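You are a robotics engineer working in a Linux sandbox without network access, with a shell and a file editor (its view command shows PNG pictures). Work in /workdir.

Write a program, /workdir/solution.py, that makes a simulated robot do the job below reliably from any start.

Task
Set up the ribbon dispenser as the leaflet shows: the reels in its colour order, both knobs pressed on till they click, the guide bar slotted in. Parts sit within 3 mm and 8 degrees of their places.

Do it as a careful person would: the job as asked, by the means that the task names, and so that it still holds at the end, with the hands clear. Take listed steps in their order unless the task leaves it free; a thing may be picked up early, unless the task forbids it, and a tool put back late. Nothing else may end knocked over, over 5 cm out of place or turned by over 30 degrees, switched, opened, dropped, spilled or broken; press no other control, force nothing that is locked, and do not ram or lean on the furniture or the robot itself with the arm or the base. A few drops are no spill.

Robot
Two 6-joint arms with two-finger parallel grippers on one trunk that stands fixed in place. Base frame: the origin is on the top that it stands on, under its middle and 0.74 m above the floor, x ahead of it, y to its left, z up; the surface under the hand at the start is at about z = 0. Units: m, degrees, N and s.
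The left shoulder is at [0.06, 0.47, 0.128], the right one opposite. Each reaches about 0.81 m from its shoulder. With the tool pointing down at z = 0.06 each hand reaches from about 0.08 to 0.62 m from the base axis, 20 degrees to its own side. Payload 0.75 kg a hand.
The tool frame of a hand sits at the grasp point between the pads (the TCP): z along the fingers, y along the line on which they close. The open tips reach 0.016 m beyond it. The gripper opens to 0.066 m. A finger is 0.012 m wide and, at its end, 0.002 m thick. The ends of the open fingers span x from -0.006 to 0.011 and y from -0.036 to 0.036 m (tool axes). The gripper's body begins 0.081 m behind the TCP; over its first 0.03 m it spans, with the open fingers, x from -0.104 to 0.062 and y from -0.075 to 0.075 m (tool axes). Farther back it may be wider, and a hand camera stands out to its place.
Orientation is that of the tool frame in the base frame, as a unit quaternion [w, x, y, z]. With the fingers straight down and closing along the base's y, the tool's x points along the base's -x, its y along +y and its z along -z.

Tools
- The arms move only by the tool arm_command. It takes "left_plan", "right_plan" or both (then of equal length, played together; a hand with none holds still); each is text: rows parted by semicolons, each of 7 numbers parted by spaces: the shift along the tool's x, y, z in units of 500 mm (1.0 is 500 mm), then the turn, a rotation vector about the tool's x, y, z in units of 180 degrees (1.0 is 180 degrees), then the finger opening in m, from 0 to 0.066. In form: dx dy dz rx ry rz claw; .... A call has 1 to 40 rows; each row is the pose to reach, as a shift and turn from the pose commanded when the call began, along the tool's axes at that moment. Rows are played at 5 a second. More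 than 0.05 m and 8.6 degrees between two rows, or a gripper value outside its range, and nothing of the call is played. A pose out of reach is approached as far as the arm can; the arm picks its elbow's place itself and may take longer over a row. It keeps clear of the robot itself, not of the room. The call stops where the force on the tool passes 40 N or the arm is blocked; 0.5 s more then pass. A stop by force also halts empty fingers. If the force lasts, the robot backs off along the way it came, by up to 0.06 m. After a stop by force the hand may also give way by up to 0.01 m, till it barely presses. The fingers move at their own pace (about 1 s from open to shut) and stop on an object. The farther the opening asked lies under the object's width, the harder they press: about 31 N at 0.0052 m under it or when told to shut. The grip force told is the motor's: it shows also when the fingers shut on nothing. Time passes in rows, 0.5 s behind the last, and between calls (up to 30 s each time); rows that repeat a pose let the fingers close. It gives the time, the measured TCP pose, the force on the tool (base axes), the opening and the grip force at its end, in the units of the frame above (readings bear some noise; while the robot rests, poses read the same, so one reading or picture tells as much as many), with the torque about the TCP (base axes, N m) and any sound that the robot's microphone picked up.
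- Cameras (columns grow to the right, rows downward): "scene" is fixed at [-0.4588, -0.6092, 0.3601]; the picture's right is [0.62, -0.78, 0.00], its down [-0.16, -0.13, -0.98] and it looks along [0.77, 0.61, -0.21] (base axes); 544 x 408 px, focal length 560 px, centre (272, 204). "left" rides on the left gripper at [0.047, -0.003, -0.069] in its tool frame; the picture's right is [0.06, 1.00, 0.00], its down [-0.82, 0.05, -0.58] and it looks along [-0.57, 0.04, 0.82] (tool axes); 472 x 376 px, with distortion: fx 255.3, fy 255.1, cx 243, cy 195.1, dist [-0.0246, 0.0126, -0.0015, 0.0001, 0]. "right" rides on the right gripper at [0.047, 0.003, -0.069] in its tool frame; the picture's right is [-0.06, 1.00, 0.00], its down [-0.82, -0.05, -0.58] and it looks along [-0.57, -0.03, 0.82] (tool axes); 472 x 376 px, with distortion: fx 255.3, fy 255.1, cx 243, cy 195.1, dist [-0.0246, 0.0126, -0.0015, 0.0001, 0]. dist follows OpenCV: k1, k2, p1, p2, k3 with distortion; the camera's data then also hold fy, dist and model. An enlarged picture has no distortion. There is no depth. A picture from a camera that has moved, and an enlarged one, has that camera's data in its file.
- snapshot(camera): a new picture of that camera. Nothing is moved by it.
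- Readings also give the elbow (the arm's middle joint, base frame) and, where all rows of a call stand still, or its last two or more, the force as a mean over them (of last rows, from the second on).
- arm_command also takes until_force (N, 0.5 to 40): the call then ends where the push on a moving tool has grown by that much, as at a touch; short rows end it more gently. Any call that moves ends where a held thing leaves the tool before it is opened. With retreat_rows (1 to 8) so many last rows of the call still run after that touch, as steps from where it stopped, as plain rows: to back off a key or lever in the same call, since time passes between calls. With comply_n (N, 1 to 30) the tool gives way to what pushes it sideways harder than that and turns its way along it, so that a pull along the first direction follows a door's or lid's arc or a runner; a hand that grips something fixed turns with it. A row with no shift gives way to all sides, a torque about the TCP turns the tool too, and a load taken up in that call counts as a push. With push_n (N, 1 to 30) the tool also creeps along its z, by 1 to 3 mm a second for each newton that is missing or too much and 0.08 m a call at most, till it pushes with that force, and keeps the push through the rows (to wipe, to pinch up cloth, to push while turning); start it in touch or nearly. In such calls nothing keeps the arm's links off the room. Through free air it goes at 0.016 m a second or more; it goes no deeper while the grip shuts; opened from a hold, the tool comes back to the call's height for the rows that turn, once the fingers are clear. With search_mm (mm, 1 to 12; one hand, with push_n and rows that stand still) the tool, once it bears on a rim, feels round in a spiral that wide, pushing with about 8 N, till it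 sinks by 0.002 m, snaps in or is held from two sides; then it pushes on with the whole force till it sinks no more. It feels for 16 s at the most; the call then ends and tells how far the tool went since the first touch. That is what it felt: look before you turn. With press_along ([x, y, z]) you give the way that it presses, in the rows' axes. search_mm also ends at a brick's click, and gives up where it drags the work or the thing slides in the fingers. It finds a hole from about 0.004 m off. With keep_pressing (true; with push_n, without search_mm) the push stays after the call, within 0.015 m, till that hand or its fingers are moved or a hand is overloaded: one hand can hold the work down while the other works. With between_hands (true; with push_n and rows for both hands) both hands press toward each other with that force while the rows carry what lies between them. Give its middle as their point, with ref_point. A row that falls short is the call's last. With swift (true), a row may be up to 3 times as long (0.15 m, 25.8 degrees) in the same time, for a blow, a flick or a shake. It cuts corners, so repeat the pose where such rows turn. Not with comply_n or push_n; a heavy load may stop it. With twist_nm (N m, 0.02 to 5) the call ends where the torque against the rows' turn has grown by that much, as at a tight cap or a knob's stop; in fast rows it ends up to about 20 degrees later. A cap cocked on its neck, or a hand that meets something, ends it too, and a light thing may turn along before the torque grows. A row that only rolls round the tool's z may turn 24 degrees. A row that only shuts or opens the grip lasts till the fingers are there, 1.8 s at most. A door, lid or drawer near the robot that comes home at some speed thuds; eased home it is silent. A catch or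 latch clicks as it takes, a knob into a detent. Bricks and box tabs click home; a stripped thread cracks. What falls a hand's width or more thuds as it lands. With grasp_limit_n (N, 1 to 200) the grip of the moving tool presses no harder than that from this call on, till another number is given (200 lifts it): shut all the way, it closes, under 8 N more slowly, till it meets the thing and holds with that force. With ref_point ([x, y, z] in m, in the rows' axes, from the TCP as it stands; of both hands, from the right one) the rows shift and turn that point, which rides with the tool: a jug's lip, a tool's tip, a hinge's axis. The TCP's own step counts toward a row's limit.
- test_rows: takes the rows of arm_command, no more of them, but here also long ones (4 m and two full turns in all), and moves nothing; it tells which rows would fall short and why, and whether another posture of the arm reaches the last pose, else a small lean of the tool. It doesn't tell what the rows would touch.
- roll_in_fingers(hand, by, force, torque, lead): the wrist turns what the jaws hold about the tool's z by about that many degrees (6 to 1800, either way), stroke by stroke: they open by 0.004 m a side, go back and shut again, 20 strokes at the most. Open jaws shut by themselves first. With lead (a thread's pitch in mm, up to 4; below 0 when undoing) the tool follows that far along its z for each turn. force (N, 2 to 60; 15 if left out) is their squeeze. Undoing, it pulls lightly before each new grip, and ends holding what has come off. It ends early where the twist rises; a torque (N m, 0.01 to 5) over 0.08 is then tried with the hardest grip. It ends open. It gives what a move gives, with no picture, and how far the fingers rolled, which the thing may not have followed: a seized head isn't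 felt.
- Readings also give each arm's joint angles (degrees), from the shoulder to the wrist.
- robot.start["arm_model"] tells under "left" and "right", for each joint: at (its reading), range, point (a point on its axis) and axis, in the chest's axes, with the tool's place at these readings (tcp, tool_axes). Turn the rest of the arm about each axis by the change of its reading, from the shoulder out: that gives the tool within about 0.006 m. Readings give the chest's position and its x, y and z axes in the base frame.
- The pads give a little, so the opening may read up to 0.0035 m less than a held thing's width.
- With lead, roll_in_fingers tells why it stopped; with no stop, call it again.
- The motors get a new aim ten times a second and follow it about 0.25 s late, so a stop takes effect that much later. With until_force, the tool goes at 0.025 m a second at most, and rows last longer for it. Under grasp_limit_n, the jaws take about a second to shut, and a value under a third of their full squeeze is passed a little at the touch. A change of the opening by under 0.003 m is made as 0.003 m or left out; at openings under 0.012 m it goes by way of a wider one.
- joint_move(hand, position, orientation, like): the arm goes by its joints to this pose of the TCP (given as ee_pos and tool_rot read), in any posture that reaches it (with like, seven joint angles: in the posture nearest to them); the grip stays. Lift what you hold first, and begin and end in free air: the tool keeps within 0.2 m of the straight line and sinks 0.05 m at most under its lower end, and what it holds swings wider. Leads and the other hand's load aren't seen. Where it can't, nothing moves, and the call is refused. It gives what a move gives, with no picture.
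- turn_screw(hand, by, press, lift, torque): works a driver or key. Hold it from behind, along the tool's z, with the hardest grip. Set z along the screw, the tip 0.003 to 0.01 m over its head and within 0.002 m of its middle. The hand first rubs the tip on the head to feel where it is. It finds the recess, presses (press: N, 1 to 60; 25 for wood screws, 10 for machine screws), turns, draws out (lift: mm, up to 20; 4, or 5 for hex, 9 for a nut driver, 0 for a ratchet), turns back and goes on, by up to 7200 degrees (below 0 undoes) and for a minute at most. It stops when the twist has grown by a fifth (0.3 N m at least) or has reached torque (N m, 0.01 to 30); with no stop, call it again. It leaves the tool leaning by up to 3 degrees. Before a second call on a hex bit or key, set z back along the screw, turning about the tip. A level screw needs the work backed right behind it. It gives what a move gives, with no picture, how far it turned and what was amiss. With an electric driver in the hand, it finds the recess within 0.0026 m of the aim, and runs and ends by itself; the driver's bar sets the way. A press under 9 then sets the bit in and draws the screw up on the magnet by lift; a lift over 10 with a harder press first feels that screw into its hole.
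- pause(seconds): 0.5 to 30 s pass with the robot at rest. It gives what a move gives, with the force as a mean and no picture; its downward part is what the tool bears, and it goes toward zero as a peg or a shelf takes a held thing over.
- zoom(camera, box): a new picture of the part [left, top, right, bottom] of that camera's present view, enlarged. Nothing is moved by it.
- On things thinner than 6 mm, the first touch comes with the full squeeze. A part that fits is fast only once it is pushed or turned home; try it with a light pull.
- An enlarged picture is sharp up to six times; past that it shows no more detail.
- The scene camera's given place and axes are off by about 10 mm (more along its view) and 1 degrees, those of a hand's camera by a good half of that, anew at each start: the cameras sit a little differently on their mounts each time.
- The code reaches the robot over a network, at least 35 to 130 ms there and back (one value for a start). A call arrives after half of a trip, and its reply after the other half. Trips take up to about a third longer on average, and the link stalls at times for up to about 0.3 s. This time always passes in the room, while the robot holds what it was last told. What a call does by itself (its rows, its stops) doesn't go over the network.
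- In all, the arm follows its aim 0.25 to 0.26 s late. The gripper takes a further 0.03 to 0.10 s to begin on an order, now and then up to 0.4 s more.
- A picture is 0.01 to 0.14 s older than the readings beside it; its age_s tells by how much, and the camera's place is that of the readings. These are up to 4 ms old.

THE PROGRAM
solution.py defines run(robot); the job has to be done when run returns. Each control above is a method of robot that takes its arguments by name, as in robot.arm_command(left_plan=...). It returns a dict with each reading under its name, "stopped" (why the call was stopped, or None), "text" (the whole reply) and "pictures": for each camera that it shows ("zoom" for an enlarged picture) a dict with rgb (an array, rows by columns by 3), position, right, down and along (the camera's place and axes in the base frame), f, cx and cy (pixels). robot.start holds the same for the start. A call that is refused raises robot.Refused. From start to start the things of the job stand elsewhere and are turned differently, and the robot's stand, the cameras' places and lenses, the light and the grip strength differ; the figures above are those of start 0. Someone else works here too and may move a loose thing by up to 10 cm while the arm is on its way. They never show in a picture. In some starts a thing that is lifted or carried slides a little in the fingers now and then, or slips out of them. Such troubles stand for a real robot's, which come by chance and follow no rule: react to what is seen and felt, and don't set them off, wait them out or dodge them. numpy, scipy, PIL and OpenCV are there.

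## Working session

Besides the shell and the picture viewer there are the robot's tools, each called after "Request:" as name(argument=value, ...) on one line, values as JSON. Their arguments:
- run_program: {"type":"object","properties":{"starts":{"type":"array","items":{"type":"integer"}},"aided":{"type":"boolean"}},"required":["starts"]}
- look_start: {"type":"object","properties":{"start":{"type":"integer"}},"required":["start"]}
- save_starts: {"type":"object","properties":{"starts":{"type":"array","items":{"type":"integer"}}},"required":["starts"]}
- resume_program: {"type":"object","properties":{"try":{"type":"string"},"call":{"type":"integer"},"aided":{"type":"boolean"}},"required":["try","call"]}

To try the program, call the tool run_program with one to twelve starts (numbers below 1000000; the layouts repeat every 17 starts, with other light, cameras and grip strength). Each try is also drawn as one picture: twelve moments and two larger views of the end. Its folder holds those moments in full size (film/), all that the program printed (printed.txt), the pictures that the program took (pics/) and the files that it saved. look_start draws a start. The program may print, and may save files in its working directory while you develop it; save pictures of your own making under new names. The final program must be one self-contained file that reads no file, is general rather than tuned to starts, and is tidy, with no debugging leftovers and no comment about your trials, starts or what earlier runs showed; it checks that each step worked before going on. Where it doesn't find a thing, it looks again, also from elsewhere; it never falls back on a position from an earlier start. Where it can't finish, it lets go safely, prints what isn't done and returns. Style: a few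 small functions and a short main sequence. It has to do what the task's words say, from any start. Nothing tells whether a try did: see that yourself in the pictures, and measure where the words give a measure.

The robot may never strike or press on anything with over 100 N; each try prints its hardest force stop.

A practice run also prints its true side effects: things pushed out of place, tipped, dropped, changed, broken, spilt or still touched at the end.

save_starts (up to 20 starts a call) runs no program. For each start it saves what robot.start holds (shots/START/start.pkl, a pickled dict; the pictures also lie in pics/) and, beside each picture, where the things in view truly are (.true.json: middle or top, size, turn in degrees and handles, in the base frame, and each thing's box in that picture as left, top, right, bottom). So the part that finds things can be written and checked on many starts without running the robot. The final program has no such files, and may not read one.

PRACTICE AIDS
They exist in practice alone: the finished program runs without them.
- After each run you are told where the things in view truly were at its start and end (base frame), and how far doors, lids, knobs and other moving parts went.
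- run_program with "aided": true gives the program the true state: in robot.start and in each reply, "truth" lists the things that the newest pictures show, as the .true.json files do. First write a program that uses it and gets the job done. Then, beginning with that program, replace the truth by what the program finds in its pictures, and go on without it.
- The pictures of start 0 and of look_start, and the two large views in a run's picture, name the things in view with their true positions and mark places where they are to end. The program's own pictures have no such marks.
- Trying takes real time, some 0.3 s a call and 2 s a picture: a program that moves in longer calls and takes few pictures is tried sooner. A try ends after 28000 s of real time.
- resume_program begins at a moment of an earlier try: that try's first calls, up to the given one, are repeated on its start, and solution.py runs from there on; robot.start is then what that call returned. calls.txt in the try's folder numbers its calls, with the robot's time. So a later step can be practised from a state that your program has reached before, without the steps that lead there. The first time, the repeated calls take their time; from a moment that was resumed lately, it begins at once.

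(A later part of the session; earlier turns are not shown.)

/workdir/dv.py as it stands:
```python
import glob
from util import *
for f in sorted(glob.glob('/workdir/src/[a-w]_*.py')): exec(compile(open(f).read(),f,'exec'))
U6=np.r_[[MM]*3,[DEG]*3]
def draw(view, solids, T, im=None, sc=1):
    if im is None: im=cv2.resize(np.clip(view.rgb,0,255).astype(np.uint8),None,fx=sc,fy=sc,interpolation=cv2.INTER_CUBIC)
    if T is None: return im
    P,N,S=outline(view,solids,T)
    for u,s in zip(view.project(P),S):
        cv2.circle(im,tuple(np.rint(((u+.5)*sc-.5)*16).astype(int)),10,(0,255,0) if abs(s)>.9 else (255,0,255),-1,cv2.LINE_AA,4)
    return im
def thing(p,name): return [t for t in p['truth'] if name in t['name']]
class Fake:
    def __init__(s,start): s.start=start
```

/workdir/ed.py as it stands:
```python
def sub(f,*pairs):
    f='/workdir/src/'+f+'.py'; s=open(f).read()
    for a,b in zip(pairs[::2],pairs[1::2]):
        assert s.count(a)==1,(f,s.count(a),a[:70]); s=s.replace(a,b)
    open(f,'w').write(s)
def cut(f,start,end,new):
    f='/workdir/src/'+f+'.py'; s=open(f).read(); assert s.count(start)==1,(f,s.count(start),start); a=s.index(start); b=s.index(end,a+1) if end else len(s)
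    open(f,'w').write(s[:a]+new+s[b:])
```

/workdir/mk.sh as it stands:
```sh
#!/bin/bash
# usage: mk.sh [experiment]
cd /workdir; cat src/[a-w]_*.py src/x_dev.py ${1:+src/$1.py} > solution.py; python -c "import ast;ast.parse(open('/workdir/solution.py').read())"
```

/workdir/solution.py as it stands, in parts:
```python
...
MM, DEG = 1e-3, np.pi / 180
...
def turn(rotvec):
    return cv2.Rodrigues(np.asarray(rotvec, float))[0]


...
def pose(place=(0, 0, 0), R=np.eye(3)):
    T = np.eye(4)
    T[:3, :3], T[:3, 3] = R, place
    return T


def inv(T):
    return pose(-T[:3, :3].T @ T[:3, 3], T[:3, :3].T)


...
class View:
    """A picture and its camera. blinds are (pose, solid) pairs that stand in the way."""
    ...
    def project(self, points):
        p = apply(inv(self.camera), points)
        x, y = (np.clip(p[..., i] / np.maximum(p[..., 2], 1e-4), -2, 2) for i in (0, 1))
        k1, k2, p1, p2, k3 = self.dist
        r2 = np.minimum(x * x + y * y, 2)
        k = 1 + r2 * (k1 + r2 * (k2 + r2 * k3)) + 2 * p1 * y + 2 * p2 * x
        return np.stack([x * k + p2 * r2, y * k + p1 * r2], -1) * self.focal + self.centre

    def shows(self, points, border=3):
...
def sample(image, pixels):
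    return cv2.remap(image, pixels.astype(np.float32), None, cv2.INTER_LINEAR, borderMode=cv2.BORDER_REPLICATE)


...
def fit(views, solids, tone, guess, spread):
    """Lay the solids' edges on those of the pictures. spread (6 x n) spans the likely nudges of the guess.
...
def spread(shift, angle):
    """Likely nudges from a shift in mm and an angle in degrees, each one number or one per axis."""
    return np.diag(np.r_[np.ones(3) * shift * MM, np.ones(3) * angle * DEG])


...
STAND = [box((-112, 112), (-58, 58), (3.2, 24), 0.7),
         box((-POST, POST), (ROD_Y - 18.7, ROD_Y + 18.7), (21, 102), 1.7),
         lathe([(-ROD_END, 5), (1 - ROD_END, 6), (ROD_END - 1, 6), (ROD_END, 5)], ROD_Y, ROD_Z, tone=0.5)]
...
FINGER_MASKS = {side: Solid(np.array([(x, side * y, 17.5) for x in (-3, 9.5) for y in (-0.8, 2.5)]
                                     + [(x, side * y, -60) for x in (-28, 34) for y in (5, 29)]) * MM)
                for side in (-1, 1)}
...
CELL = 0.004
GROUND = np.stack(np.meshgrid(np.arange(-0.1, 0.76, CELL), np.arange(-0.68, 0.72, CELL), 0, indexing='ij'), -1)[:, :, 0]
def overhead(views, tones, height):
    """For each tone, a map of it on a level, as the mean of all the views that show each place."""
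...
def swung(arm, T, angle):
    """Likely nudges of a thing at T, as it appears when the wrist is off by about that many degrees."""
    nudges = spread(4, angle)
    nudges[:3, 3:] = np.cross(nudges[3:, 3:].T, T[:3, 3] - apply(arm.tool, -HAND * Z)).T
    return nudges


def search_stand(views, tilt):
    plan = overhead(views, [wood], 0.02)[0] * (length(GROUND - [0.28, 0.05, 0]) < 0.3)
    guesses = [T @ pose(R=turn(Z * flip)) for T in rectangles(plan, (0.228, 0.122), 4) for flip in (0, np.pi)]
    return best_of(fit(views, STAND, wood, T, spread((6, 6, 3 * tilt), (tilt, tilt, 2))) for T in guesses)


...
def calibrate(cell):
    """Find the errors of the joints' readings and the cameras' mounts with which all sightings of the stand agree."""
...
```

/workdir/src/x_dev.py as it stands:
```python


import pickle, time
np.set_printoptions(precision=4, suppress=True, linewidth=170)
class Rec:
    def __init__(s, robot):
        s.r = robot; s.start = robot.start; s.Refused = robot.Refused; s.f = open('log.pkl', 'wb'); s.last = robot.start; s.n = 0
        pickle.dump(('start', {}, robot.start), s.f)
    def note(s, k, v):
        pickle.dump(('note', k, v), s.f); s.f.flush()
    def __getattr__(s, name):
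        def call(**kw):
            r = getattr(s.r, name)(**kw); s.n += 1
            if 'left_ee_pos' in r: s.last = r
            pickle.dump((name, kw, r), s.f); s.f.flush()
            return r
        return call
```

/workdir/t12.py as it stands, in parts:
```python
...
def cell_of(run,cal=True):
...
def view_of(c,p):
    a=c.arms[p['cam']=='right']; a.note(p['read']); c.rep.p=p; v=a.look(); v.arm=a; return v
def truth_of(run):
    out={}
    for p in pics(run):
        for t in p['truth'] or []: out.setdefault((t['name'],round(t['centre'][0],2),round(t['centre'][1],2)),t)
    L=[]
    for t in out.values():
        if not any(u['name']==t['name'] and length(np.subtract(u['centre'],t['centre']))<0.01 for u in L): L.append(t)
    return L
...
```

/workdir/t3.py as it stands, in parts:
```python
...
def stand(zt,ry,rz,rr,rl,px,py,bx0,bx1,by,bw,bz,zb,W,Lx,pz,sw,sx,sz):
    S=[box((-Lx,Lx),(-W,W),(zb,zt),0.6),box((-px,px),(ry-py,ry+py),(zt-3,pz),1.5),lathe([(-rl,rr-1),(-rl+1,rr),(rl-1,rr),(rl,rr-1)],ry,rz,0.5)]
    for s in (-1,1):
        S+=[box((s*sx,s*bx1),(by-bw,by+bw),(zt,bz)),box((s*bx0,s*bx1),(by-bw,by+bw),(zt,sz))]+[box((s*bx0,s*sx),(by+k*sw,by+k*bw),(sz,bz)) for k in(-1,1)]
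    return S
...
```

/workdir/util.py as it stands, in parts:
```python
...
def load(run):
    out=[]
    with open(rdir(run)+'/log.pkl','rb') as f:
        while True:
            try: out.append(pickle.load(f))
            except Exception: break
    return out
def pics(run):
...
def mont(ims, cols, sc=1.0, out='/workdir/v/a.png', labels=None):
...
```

Request:
run_program(starts=[1,2,3,4,10,11,12,13,14,15,16], aided=true)

```text
start 1: the program ran to its end; ended at 79 s after 53 calls; force stops 0; side effects: none; picture: runs/009_start1/film.png
truly, at the start (base frame, m): dispenser stand middle [0.296, 0.065, 0.051], turned 174.0 degrees; ribbon reel middle [0.39, 0.402, 0.042], turned -51.0 degrees; ribbon reel middle [0.243, -0.304, 0.042], turned -34.0 degrees; ribbon reel middle [0.25, 0.406, 0.042], turned -180.0 degrees; ribbon reel middle [0.253, -0.137, 0.042], turned 65.0 degrees; ribbon reel middle [0.428, 0.295, 0.011], turned -115.0 degrees; ribbon reel middle [0.411, -0.146, 0.021], turned -170.0 degrees; guide bar middle [0.195, -0.27, 0.028], turned -90.0 degrees; end knob middle [0.24, 0.256, 0.029], turned -11.0 degrees; end knob middle [0.25, -0.201, 0.029], turned 180.0 degrees; reel and bar board middle [0.275, -0.27, 0.013], turned -90.0 degrees; ribbon dispenser leaflet middle [0.529, -0.006, 0.133], turned -90.0 degrees; reel board middle [0.277, 0.32, 0.01], turned -101.0 degrees
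truly, at the end (base frame, m): dispenser stand middle [0.296, 0.065, 0.051], turned 174.0 degrees; ribbon reel middle [0.39, 0.402, 0.042], turned -51.0 degrees; ribbon reel middle [0.243, -0.304, 0.042], turned -34.0 degrees; ribbon reel middle [0.25, 0.406, 0.042], turned -180.0 degrees; ribbon reel middle [0.253, -0.137, 0.042], turned 65.0 degrees; ribbon reel middle [0.428, 0.295, 0.011], turned -115.0 degrees; ribbon reel middle [0.411, -0.146, 0.021], turned -170.0 degrees; guide bar middle [0.195, -0.27, 0.028], turned -90.0 degrees; end knob middle [0.24, 0.256, 0.029], turned -11.0 degrees; end knob middle [0.25, -0.201, 0.029], turned 180.0 degrees; ribbon dispenser leaflet middle [0.529, -0.006, 0.133], turned -90.0 degrees; reel and bar board middle [0.275, -0.27, 0.013], turned -90.0 degrees; reel board middle [0.277, 0.32, 0.01], turned -101.0 degrees
calibration 12 0.52 [ 1.2  0.2 -0.2 -1.9  1.   0.4 -1.  -0.   0.1  2.9 -0.2  0.6]

start 2: the program ran to its end; ended at 77 s after 53 calls; force stops 0; side effects: none; picture: runs/009_start2/film.png
truly, at the start (base frame, m): dispenser stand middle [0.286, 0.023, 0.051], turned -46.0 degrees; ribbon reel middle [0.293, 0.413, 0.042], turned -75.0 degrees; ribbon reel middle [0.311, -0.328, 0.042], turned -62.0 degrees; ribbon reel middle [0.452, 0.209, 0.011], turned 149.0 degrees; ribbon reel middle [0.315, -0.569, 0.027], turned 172.0 degrees; ribbon reel middle [0.416, 0.379, 0.042], turned 180.0 degrees; ribbon reel middle [0.424, -0.288, 0.042], turned 34.0 degrees; guide bar middle [0.249, -0.257, 0.028], turned -92.0 degrees; end knob middle [0.286, 0.238, 0.029], turned -1.0 degrees; end knob middle [0.307, -0.19, 0.029], turned 177.0 degrees; reel and bar board middle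 [0.329, -0.261, 0.013], turned -92.0 degrees; reel board middle [0.312, 0.307, 0.01], turned -91.0 degrees; ribbon dispenser leaflet middle [0.575, 0.042, 0.133], turned -91.0 degrees
truly, at the end (base frame, m): dispenser stand middle [0.286, 0.023, 0.051], turned -46.0 degrees; ribbon reel middle [0.293, 0.413, 0.042], turned -75.0 degrees; ribbon reel middle [0.311, -0.328, 0.042], turned -62.0 degrees; ribbon reel middle [0.452, 0.209, 0.011], turned 149.0 degrees; ribbon reel middle [0.315, -0.569, 0.027], turned 172.0 degrees; ribbon reel middle [0.416, 0.379, 0.042], turned 180.0 degrees; ribbon reel middle [0.424, -0.288, 0.042], turned 34.0 degrees; guide bar middle [0.249, -0.257, 0.028], turned -92.0 degrees; end knob middle [0.286, 0.238, 0.029], turned -1.0 degrees; end knob middle [0.307, -0.19, 0.029], turned 177.0 degrees; ribbon dispenser leaflet middle [0.575, 0.042, 0.133], turned -91.0 degrees; reel and bar board middle [0.329, -0.261, 0.013], turned -92.0 degrees; reel board middle [0.312, 0.307, 0.01], turned -91.0 degrees
calibration 12 0.79 [-1.   1.1 -0.7  4.5  0.3 -2.1  0.9  0.4 -0.7 -0.7 -2.1 -0.9]

start 3: the program ran to its end; ended at 82 s after 53 calls; force stops 0; side effects: none; picture: runs/009_start3/film.png
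truly, at the start (base frame, m): dispenser stand middle [0.291, 0.003, 0.051], turned 170.0 degrees; ribbon reel middle [0.414, 0.42, 0.011], turned 36.0 degrees; ribbon reel middle [0.477, -0.413, 0.042], turned 32.0 degrees; ribbon reel middle [0.349, 0.343, 0.042], turned -12.0 degrees; ribbon reel middle [0.373, -0.345, 0.042], turned -179.0 degrees; ribbon reel middle [0.459, 0.243, 0.042], turned 39.0 degrees; ribbon reel middle [0.498, -0.208, 0.024], turned 45.0 degrees; guide bar middle [0.29, -0.306, 0.028], turned -86.0 degrees; end knob middle [0.338, 0.182, 0.029], turned -2.0 degrees; end knob middle [0.34, -0.232, 0.029], turned -176.0 degrees; reel and bar board middle [0.37, -0.3, 0.013], turned -86.0 degrees; reel board middle [0.365, 0.251, 0.01], turned -92.0 degrees; ribbon dispenser leaflet middle [0.613, 0.011, 0.133], turned -92.0 degrees
truly, at the end (base frame, m): dispenser stand middle [0.291, 0.003, 0.051], turned 170.0 degrees; ribbon reel middle [0.414, 0.42, 0.011], turned 36.0 degrees; ribbon reel middle [0.477, -0.413, 0.042], turned 32.0 degrees; ribbon reel middle [0.349, 0.343, 0.042], turned -12.0 degrees; ribbon reel middle [0.373, -0.345, 0.042], turned -179.0 degrees; ribbon reel middle [0.459, 0.243, 0.042], turned 39.0 degrees; ribbon reel middle [0.498, -0.208, 0.024], turned 45.0 degrees; guide bar middle [0.29, -0.306, 0.028], turned -86.0 degrees; end knob middle [0.338, 0.182, 0.029], turned -2.0 degrees; end knob middle [0.34, -0.232, 0.029], turned -176.0 degrees; ribbon dispenser leaflet middle [0.613, 0.011, 0.133], turned -92.0 degrees; reel and bar board middle [0.37, -0.3, 0.013], turned -86.0 degrees; reel board middle [0.365, 0.251, 0.01], turned -92.0 degrees
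calibration 12 0.53 [-0.5  0.2 -0.   0.7 -1.1 -1.2  0.5  0.5 -0.4 -2.9  0.2  0.7]

start 4: the program ran to its end; ended at 77 s after 53 calls; force stops 0; side effects: none; picture: runs/009_start4/film.png
truly, at the start (base frame, m): dispenser stand middle [0.288, 0.023, 0.051], turned 111.0 degrees; ribbon reel middle [0.282, 0.433, 0.042], turned 133.0 degrees; ribbon reel middle [0.383, -0.326, 0.042], turned 96.0 degrees; ribbon reel middle [0.451, 0.228, 0.011], turned -44.0 degrees; ribbon reel middle [0.462, -0.243, 0.011], turned -48.0 degrees; ribbon reel middle [0.468, 0.375, 0.011], turned 141.0 degrees; ribbon reel middle [0.445, -0.192, 0.011], turned 85.0 degrees; guide bar middle [0.223, -0.283, 0.028], turned -94.0 degrees; end knob middle [0.284, 0.261, 0.029], turned -5.0 degrees; end knob middle [0.283, -0.218, 0.029], turned 176.0 degrees; reel and bar board middle [0.302, -0.289, 0.013], turned -94.0 degrees; ribbon dispenser leaflet middle [0.571, 0.031, 0.133], turned -91.0 degrees; reel board middle [0.314, 0.328, 0.01], turned -95.0 degrees
truly, at the end (base frame, m): dispenser stand middle [0.288, 0.023, 0.051], turned 111.0 degrees; ribbon reel middle [0.282, 0.433, 0.042], turned 133.0 degrees; ribbon reel middle [0.383, -0.326, 0.042], turned 96.0 degrees; ribbon reel middle [0.451, 0.228, 0.011], turned -44.0 degrees; ribbon reel middle [0.462, -0.243, 0.011], turned -48.0 degrees; ribbon reel middle [0.468, 0.375, 0.011], turned 141.0 degrees; ribbon reel middle [0.445, -0.192, 0.011], turned 85.0 degrees; guide bar middle [0.223, -0.283, 0.028], turned -94.0 degrees; end knob middle [0.284, 0.261, 0.029], turned -5.0 degrees; end knob middle [0.283, -0.218, 0.029], turned 176.0 degrees; ribbon dispenser leaflet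 middle [0.571, 0.031, 0.133], turned -91.0 degrees; reel board middle [0.314, 0.328, 0.01], turned -95.0 degrees; reel and bar board middle [0.302, -0.289, 0.013], turned -94.0 degrees
calibration 12 0.65 [-1.1  0.5 -0.6  3.2  0.9  2.6 -1.   0.2 -0.3  2.5  0.6  0.5]

start 10: the program ran to its end; ended at 76 s after 50 calls; force stops 0; side effects: none; picture: runs/009_start10/film.png
truly, at the start (base frame, m): dispenser stand middle [0.277, 0.101, 0.051], turned 9.0 degrees; ribbon reel middle [0.313, -0.252, 0.042], turned 169.0 degrees; ribbon reel middle [0.397, 0.193, 0.023], turned -159.0 degrees; ribbon reel middle [0.413, -0.156, 0.042], turned -37.0 degrees; ribbon reel middle [0.395, 0.53, 0.011], turned -76.0 degrees; ribbon reel middle [0.438, -0.302, 0.042], turned -58.0 degrees; guide bar middle [0.238, -0.203, 0.028], turned -80.0 degrees; end knob middle [0.304, 0.28, 0.029], turned 5.0 degrees; end knob middle [0.281, -0.126, 0.029], turned -170.0 degrees; reel and bar board middle [0.317, -0.19, 0.013], turned -80.0 degrees; ribbon dispenser leaflet middle [0.566, 0.038, 0.133], turned -89.0 degrees; reel board middle [0.322, 0.351, 0.01], turned -85.0 degrees
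truly, at the end (base frame, m): dispenser stand middle [0.277, 0.101, 0.051], turned 9.0 degrees; ribbon reel middle [0.296, 0.43, 0.042], turned 32.0 degrees; ribbon reel middle [0.397, 0.193, 0.023], turned -159.0 degrees; ribbon reel middle [0.413, -0.156, 0.042], turned -37.0 degrees; ribbon reel middle [0.395, 0.53, 0.011], turned -76.0 degrees; ribbon reel middle [0.438, -0.302, 0.042], turned -58.0 degrees; guide bar middle [0.238, -0.203, 0.028], turned -80.0 degrees; end knob middle [0.304, 0.28, 0.029], turned 5.0 degrees; end knob middle [0.281, -0.126, 0.029], turned -170.0 degrees; ribbon dispenser leaflet middle [0.566, 0.038, 0.133], turned -89.0 degrees; reel and bar board middle [0.317, -0.19, 0.013], turned -80.0 degrees; reel board middle [0.322, 0.351, 0.01], turned -85.0 degrees
calibration 11 0.55 [ 0.5  0.3 -0.3 -1.1 -1.2  0.5 -0.5  0.5  0.  -0.3 -0.3  1.5]

start 11: the program ran to its end; ended at 76 s after 50 calls; force stops 0; side effects: none; picture: runs/009_start11/film.png
truly, at the start (base frame, m): dispenser stand middle [0.289, 0.059, 0.051], turned 47.0 degrees; ribbon reel middle [0.515, -0.35, 0.011], turned -88.0 degrees; ribbon reel middle [0.659, -0.213, 0.027], turned -87.0 degrees; ribbon reel middle [0.51, 0.205, 0.011], turned 138.0 degrees; ribbon reel middle [0.357, -0.321, 0.042], turned 145.0 degrees; guide bar middle [0.293, -0.254, 0.028], turned -92.0 degrees; end knob middle [0.333, 0.3, 0.029], turned 1.0 degrees; end knob middle [0.35, -0.186, 0.029], turned 178.0 degrees; reel and bar board middle [0.372, -0.257, 0.013], turned -92.0 degrees; ribbon dispenser leaflet middle [0.633, 0.086, 0.133], turned -90.0 degrees; reel board middle [0.357, 0.37, 0.01], turned -90.0 degrees
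truly, at the end (base frame, m): dispenser stand middle [0.289, 0.059, 0.051], turned 47.0 degrees; ribbon reel middle [0.356, 0.443, 0.042], turned 46.0 degrees; ribbon reel middle [0.442, 0.49, 0.042], turned 148.0 degrees; ribbon reel middle [0.659, -0.213, 0.027], turned -87.0 degrees; ribbon reel middle [0.51, 0.205, 0.011], turned 138.0 degrees; ribbon reel middle [0.357, -0.321, 0.042], turned 145.0 degrees; guide bar middle [0.293, -0.254, 0.028], turned -92.0 degrees; end knob middle [0.333, 0.3, 0.029], turned 1.0 degrees; end knob middle [0.35, -0.186, 0.029], turned 178.0 degrees; ribbon dispenser leaflet middle [0.633, 0.086, 0.133], turned -90.0 degrees; reel board middle [0.357, 0.37, 0.01], turned -90.0 degrees; reel and bar board middle [0.372, -0.257, 0.013], turned -92.0 degrees
calibration 11 0.59 [-0.5  0.4 -0.5  1.4 -1.2  1.6 -1.2  0.3  0.1  2.  -0.4 -1.1]

start 12: the program ran to its end; ended at 77 s after 50 calls; force stops 0; side effects: none; picture: runs/009_start12/film.png
truly, at the start (base frame, m): dispenser stand middle [0.225, 0.028, 0.051], turned 47.0 degrees; ribbon reel middle [0.416, 0.237, 0.024], turned 149.0 degrees; ribbon reel middle [0.37, -0.266, 0.042], turned -99.0 degrees; ribbon reel middle [0.384, 0.372, 0.041], turned -22.0 degrees; ribbon reel middle [0.367, -0.377, 0.042], turned -42.0 degrees; ribbon reel middle [0.246, 0.436, 0.042], turned -46.0 degrees; ribbon reel middle [0.268, -0.159, 0.042], turned 62.0 degrees; guide bar middle [0.198, -0.287, 0.028], turned -87.0 degrees; end knob middle [0.256, 0.242, 0.029], turned 1.0 degrees; end knob middle [0.25, -0.216, 0.029], turned -178.0 degrees; reel and bar board middle [0.278, -0.284, 0.013], turned -87.0 degrees; ribbon dispenser leaflet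 middle [0.525, 0.015, 0.133], turned -90.0 degrees; reel board middle [0.28, 0.312, 0.01], turned -89.0 degrees
truly, at the end (base frame, m): dispenser stand middle [0.225, 0.028, 0.051], turned 47.0 degrees; ribbon reel middle [0.416, 0.237, 0.024], turned 149.0 degrees; ribbon reel middle [0.37, -0.266, 0.042], turned -99.0 degrees; ribbon reel middle [0.384, 0.372, 0.041], turned -22.0 degrees; ribbon reel middle [0.367, -0.377, 0.042], turned -42.0 degrees; ribbon reel middle [0.246, 0.436, 0.042], turned -46.0 degrees; ribbon reel middle [0.268, -0.159, 0.042], turned 62.0 degrees; guide bar middle [0.198, -0.287, 0.028], turned -87.0 degrees; end knob middle [0.256, 0.242, 0.029], turned 1.0 degrees; end knob middle [0.25, -0.216, 0.029], turned -178.0 degrees; ribbon dispenser leaflet middle [0.525, 0.015, 0.133], turned -90.0 degrees; reel and bar board middle [0.278, -0.284, 0.013], turned -87.0 degrees; reel board middle [0.28, 0.312, 0.01], turned -89.0 degrees
calibration 11 0.49 [-0.2  0.3 -0.4 -0.5 -1.1  2.4 -0.8  0.3  0.3 -0.7  0.9  2.2]

start 13: the program ran to its end; ended at 79 s after 53 calls; force stops 0; side effects: none; picture: runs/009_start13/film.png
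truly, at the start (base frame, m): dispenser stand middle [0.315, 0.015, 0.051], turned -90.0 degrees; ribbon reel middle [0.571, 0.372, 0.027], turned -84.0 degrees; ribbon reel middle [0.411, -0.2, 0.042], turned 171.0 degrees; ribbon reel middle [0.41, 0.218, 0.042], turned -65.0 degrees; ribbon reel middle [0.376, -0.356, 0.042], turned -150.0 degrees; ribbon reel middle [0.406, 0.441, 0.042], turned -12.0 degrees; ribbon reel middle [0.327, -0.116, 0.024], turned -90.0 degrees; guide bar middle [0.232, -0.257, 0.028], turned -104.0 degrees; end knob middle [0.282, 0.254, 0.029], turned 3.0 degrees; end knob middle [0.303, -0.204, 0.029], turned 165.0 degrees; reel and bar board middle [0.31, -0.277, 0.013], turned -104.0 degrees; ribbon dispenser leaflet middle [0.576, -0.02, 0.133], turned -91.0 degrees; reel board middle [0.304, 0.324, 0.01], turned -88.0 degrees
truly, at the end (base frame, m): dispenser stand middle [0.315, 0.015, 0.051], turned -90.0 degrees; ribbon reel middle [0.571, 0.372, 0.027], turned -84.0 degrees; ribbon reel middle [0.411, -0.2, 0.042], turned 171.0 degrees; ribbon reel middle [0.41, 0.218, 0.042], turned -65.0 degrees; ribbon reel middle [0.376, -0.356, 0.042], turned -150.0 degrees; ribbon reel middle [0.406, 0.441, 0.042], turned -12.0 degrees; ribbon reel middle [0.327, -0.116, 0.024], turned -90.0 degrees; guide bar middle [0.232, -0.257, 0.028], turned -104.0 degrees; end knob middle [0.282, 0.254, 0.029], turned 3.0 degrees; end knob middle [0.303, -0.204, 0.029], turned 165.0 degrees; ribbon dispenser leaflet middle [0.576, -0.02, 0.133], turned -91.0 degrees; reel and bar board middle [0.31, -0.277, 0.013], turned -104.0 degrees; reel board middle [0.304, 0.324, 0.01], turned -88.0 degrees
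calibration 12 0.75 [-0.6  0.8 -0.7  3.4  4.1  3.2 -0.7 -0.1  0.   3.3  0.7  2.7]

start 14: the program ran to its end; ended at 82 s after 51 calls; force stops 0; side effects: none; picture: runs/009_start14/film.png
truly, at the start (base frame, m): dispenser stand middle [0.219, 0.066, 0.051], turned -69.0 degrees; ribbon reel middle [0.428, 0.479, 0.011], turned -40.0 degrees; ribbon reel middle [0.357, -0.354, 0.042], turned 100.0 degrees; ribbon reel middle [0.228, 0.468, 0.042], turned 152.0 degrees; ribbon reel middle [0.506, -0.29, 0.027], turned 92.0 degrees; ribbon reel middle [0.239, 0.241, 0.042], turned 97.0 degrees; ribbon reel middle [0.357, -0.123, 0.042], turned 23.0 degrees; guide bar middle [0.181, -0.239, 0.028], turned -92.0 degrees; end knob middle [0.239, -0.172, 0.029], turned 177.0 degrees; ribbon dispenser leaflet middle [0.512, 0.13, 0.133], turned -87.0 degrees; reel and bar board middle [0.261, -0.243, 0.013], turned -92.0 degrees; reel board middle [0.271, 0.355, 0.01], turned -92.0 degrees
truly, at the end (base frame, m): dispenser stand middle [0.219, 0.066, 0.051], turned -69.0 degrees; ribbon reel middle [0.428, 0.479, 0.011], turned -40.0 degrees; ribbon reel middle [0.357, -0.354, 0.042], turned 100.0 degrees; ribbon reel middle [0.228, 0.468, 0.042], turned 152.0 degrees; ribbon reel middle [0.506, -0.29, 0.027], turned 92.0 degrees; ribbon reel middle [0.239, 0.241, 0.042], turned 97.0 degrees; ribbon reel middle [0.357, -0.123, 0.042], turned 23.0 degrees; guide bar middle [0.181, -0.239, 0.028], turned -92.0 degrees; end knob middle [0.243, 0.287, 0.029], turned -2.0 degrees; end knob middle [0.239, -0.172, 0.029], turned 177.0 degrees; ribbon dispenser leaflet middle [0.512, 0.13, 0.133], turned -87.0 degrees; reel board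 middle [0.271, 0.355, 0.01], turned -92.0 degrees; reel and bar board middle [0.261, -0.243, 0.013], turned -92.0 degrees
calibration 11 0.82 [ 3.1  0.2  0.  -4.3 -0.   4.1 -0.1  0.2  0.3  1.5 -4.8  1.6]

start 15: the program ran to its end; ended at 75 s after 50 calls; force stops 0; side effects: none; picture: runs/009_start15/film.png
truly, at the start (base frame, m): dispenser stand middle [0.257, 0.053, 0.051], turned -4.0 degrees; ribbon reel middle [0.392, 0.136, 0.011], turned -86.0 degrees; ribbon reel middle [0.395, -0.125, 0.011], turned -94.0 degrees; ribbon reel middle [0.428, 0.335, 0.042], turned -105.0 degrees; ribbon reel middle [0.589, -0.359, 0.027], turned 87.0 degrees; ribbon reel middle [0.3, 0.438, 0.042], turned 132.0 degrees; ribbon reel middle [0.367, -0.31, 0.043], turned -69.0 degrees; guide bar middle [0.244, -0.31, 0.028], turned -88.0 degrees; end knob middle [0.297, 0.237, 0.029], turned 1.0 degrees; end knob middle [0.296, -0.239, 0.029], turned -178.0 degrees; reel and bar board middle [0.324, -0.307, 0.013], turned -88.0 degrees; ribbon dispenser leaflet middle [0.572, -0.022, 0.133], turned -92.0 degrees; reel board middle [0.321, 0.307, 0.01], turned -89.0 degrees
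truly, at the end (base frame, m): dispenser stand middle [0.257, 0.053, 0.051], turned -4.0 degrees; ribbon reel middle [0.392, 0.136, 0.011], turned -86.0 degrees; ribbon reel middle [0.395, -0.125, 0.011], turned -94.0 degrees; ribbon reel middle [0.428, 0.335, 0.042], turned -105.0 degrees; ribbon reel middle [0.589, -0.359, 0.027], turned 87.0 degrees; ribbon reel middle [0.3, 0.438, 0.042], turned 132.0 degrees; guide bar middle [0.244, -0.31, 0.028], turned -88.0 degrees; end knob middle [0.297, 0.237, 0.029], turned 1.0 degrees; end knob middle [0.296, -0.239, 0.029], turned -178.0 degrees; ribbon dispenser leaflet middle [0.572, -0.022, 0.133], turned -92.0 degrees; reel and bar board middle [0.324, -0.307, 0.013], turned -88.0 degrees; reel board middle [0.321, 0.307, 0.01], turned -89.0 degrees
calibration 11 0.48 [-1.4  0.8 -0.8  2.4 -1.1  1.7 -0.5  0.4 -0.2 -0.5  1.  -2.4]

start 16: the program ran to its end; ended at 74 s after 50 calls; force stops 0; side effects: none; picture: runs/009_start16/film.png
truly, at the start (base frame, m): dispenser stand middle [0.271, 0.043, 0.051], turned 8.0 degrees; ribbon reel middle [0.306, 0.526, 0.011], turned -131.0 degrees; ribbon reel middle [0.412, -0.157, 0.021], turned -157.0 degrees; ribbon reel middle [0.405, 0.222, 0.018], turned 171.0 degrees; ribbon reel middle [0.255, -0.317, 0.042], turned -153.0 degrees; ribbon reel middle [0.259, -0.097, 0.042], turned -1.0 degrees; guide bar middle [0.195, -0.22, 0.028], turned -90.0 degrees; end knob middle [0.247, 0.281, 0.029], turned -2.0 degrees; end knob middle [0.251, -0.15, 0.029], turned 180.0 degrees; ribbon dispenser leaflet middle [0.525, 0.065, 0.133], turned -90.0 degrees; reel and bar board middle [0.275, -0.22, 0.013], turned -90.0 degrees; reel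 board middle [0.274, 0.349, 0.01], turned -92.0 degrees
truly, at the end (base frame, m): dispenser stand middle [0.271, 0.043, 0.051], turned 8.0 degrees; ribbon reel middle [0.306, 0.526, 0.011], turned -131.0 degrees; ribbon reel middle [0.412, -0.157, 0.021], turned -157.0 degrees; ribbon reel middle [0.405, 0.222, 0.018], turned 171.0 degrees; ribbon reel middle [0.255, -0.317, 0.042], turned -153.0 degrees; ribbon reel middle [0.27, 0.423, 0.042], turned 85.0 degrees; ribbon reel middle [0.259, -0.097, 0.042], turned -1.0 degrees; guide bar middle [0.195, -0.22, 0.028], turned -90.0 degrees; end knob middle [0.247, 0.281, 0.029], turned -2.0 degrees; end knob middle [0.251, -0.15, 0.029], turned 180.0 degrees; ribbon dispenser leaflet middle [0.525, 0.065, 0.133], turned -90.0 degrees; reel and bar board middle [0.275, -0.22, 0.013], turned -90.0 degrees; reel board middle [0.274, 0.349, 0.01], turned -92.0 degrees
calibration 11 0.55 [-0.7  0.5 -0.4  1.7 -2.  -0.6 -0.7  0.3 -0.1  0.2 -0.9 -1.1]
```

```bash
cd /workdir
cat > t14.py <<'E'
from t12 import *
RUNS=[(8 if s in(0,5,6,7,8,9) else 9,s) for s in range(17)]
def recal(run):
    c=cell_of(run,False); S=[]
    T0=cell_of(run).stand.pose
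    for p in pics(run):
        if p['tag']=='cal':
            v=view_of(c,p); a=v.arm; q,T=fit([v],STAND,wood,T0,swung(a,T0,2))
            if q<.55: q,T=search_stand([v],3)
            q,T=fit([v],STAND,wood,T,spread(4,1.5)); S.append((a,a.q-a.errors,inv(a.tool)@T))
    import dv; dv.sight_stand=lambda cell:S; calibrate(c); return c
if __name__=='__main__':
    out={}
    for run in RUNS:
        c=recal(run) if run[0]==8 else cell_of(run)
        V=[(p,view_of(c,p)) for p in pics(run) if p['tag'] in('survey','cal') or (p['tag']=='leaflet' and not p['zoom'])]
        out[run[1]]=dict(stand=c.stand.pose,truth=truth_of(run),views=[dict(pic={k:p[k] for k in('rgb','f','fy','cx','cy','dist')},camera=v.camera,blinds=[b[0] for b in v.blinds],side=p['cam'],tag=p['tag']) for p,v in V])
    pickle.dump(out,open('v/surveys.pkl','wb'))
E
python t14.py; cat > sv.py <<'E'
from dv import *
SV=pickle.load(open('v/surveys.pkl','rb'))
def views(s,tags=('survey',),gains=None):
    out=[]
    for d in SV[s]['views']:
        if d['tag'] in tags:
            v=View(d['pic'],d['camera'],zip(d['blinds'],FINGER_MASKS.values()),gains[d['side']] if gains else 1.0); v.side=d['side']; out.append(v)
    return out
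def tr(s,name): return [t for t in SV[s]['truth'] if name in t['name']]
def tpose(t,z=None): return pose([*t['centre'][:2],t['centre'][2] if z is None else z],turn(Z*t['yaw']*DEG))
E
cat > t15.py <<'E'
from sv import *
ims=[]
for s in range(17):
    V=views(s)
    m=overhead(V,[lambda c:c[...,0],lambda c:c[...,1],lambda c:c[...,2]],0.0).transpose(1,2,0).clip(0,255).astype(np.uint8).copy()
    for y in (0.62,0.68): m[::3,int((y+0.68)/CELL)]=(255,0,0)
    m[int(0.79/CELL),::3]=(255,0,0)
    ims.append(m[::-1,::-1])
    o=[]
    for side in('left','right'):
        C=[]
        for v in V:
            if v.side==side:
                P=GROUND[25:195:3,25:320:3].reshape(-1,3); P=P[v.shows(P)]; C.append(sample(v.rgb,v.project(P)[None])[0])
        C=np.vstack(C)+5; L=np.log(C/C[:,1:2])[:,[0,2]]; H=cv2.GaussianBlur(np.histogram2d(*L.T,100,[[-.5,.5]]*2)[0],(0,0),1.5); o.append(np.array(np.unravel_index(H.argmax(),H.shape))/100-.495)
    print(s,len(tr(s,'ribbon reel')),np.array(o).round(2).ravel())
mont(ims,5,1.05)
E
python t15.py
```

```text
calibration 12 0.69 [ 1.1  0.   0.4  0.2  2.1  1.8 -1.   0.  -0.2  4.1 -0.3  0.5]
calibration 12 0.56 [ 0.9 -0.1  0.6 -2.6 -0.3 -0.3 -1.4 -0.2  0.4  0.9  2.2 -3. ]
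calibration 12 0.42 [ 0.6  0.4 -0.3  0.8  2.2 -1.7 -0.6  0.1  0.1  1.5 -0.  -1.3]
calibration 12 0.52 [-0.8  0.2  0.2  2.3 -1.5 -5.2 -0.1  0.4 -0.3  0.  -0.5  0.5]
calibration 12 0.54 [-0.   0.4  0.1  0.8 -0.5  0.7  0.2  0.6 -0.7 -1.5  0.4 -0.2]
calibration 12 0.53 [-0.4  0.2  0.1  0.7 -0.4  3.4 -2.1  0.8 -0.7  3.   3.8 -1. ]
0 6 [-0.06  0.05 -0.06  0.06]
1 6 [-0.03  0.03 -0.09  0.1 ]
2 6 [-0.08 -0.03 -0.04 -0.03]
3 6 [-0.12  0.07 -0.1   0.07]
4 6 [-0.24  0.06 -0.01 -0.04]
5 6 [-0.03 -0.01 -0.04 -0.02]
6 6 [-0.05  0.02 -0.09  0.04]
7 6 [-0.01 -0.04 -0.03 -0.03]
8 6 [-0.09  0.05 -0.06  0.05]
9 6 [-0.03  0.03 -0.04  0.03]
10 6 [-0.09  0.03 -0.12  0.06]
11 6 [-0.06 -0.03 -0.04 -0.03]
12 6 [-0.09  0.07 -0.02  0.02]
13 6 [-0.09  0.06 -0.05  0.04]
14 6 [-0.08  0.05 -0.05  0.05]
15 6 [-0.1   0.05 -0.1   0.06]
16 6 [-0.08  0.03 -0.05  0.02]
```

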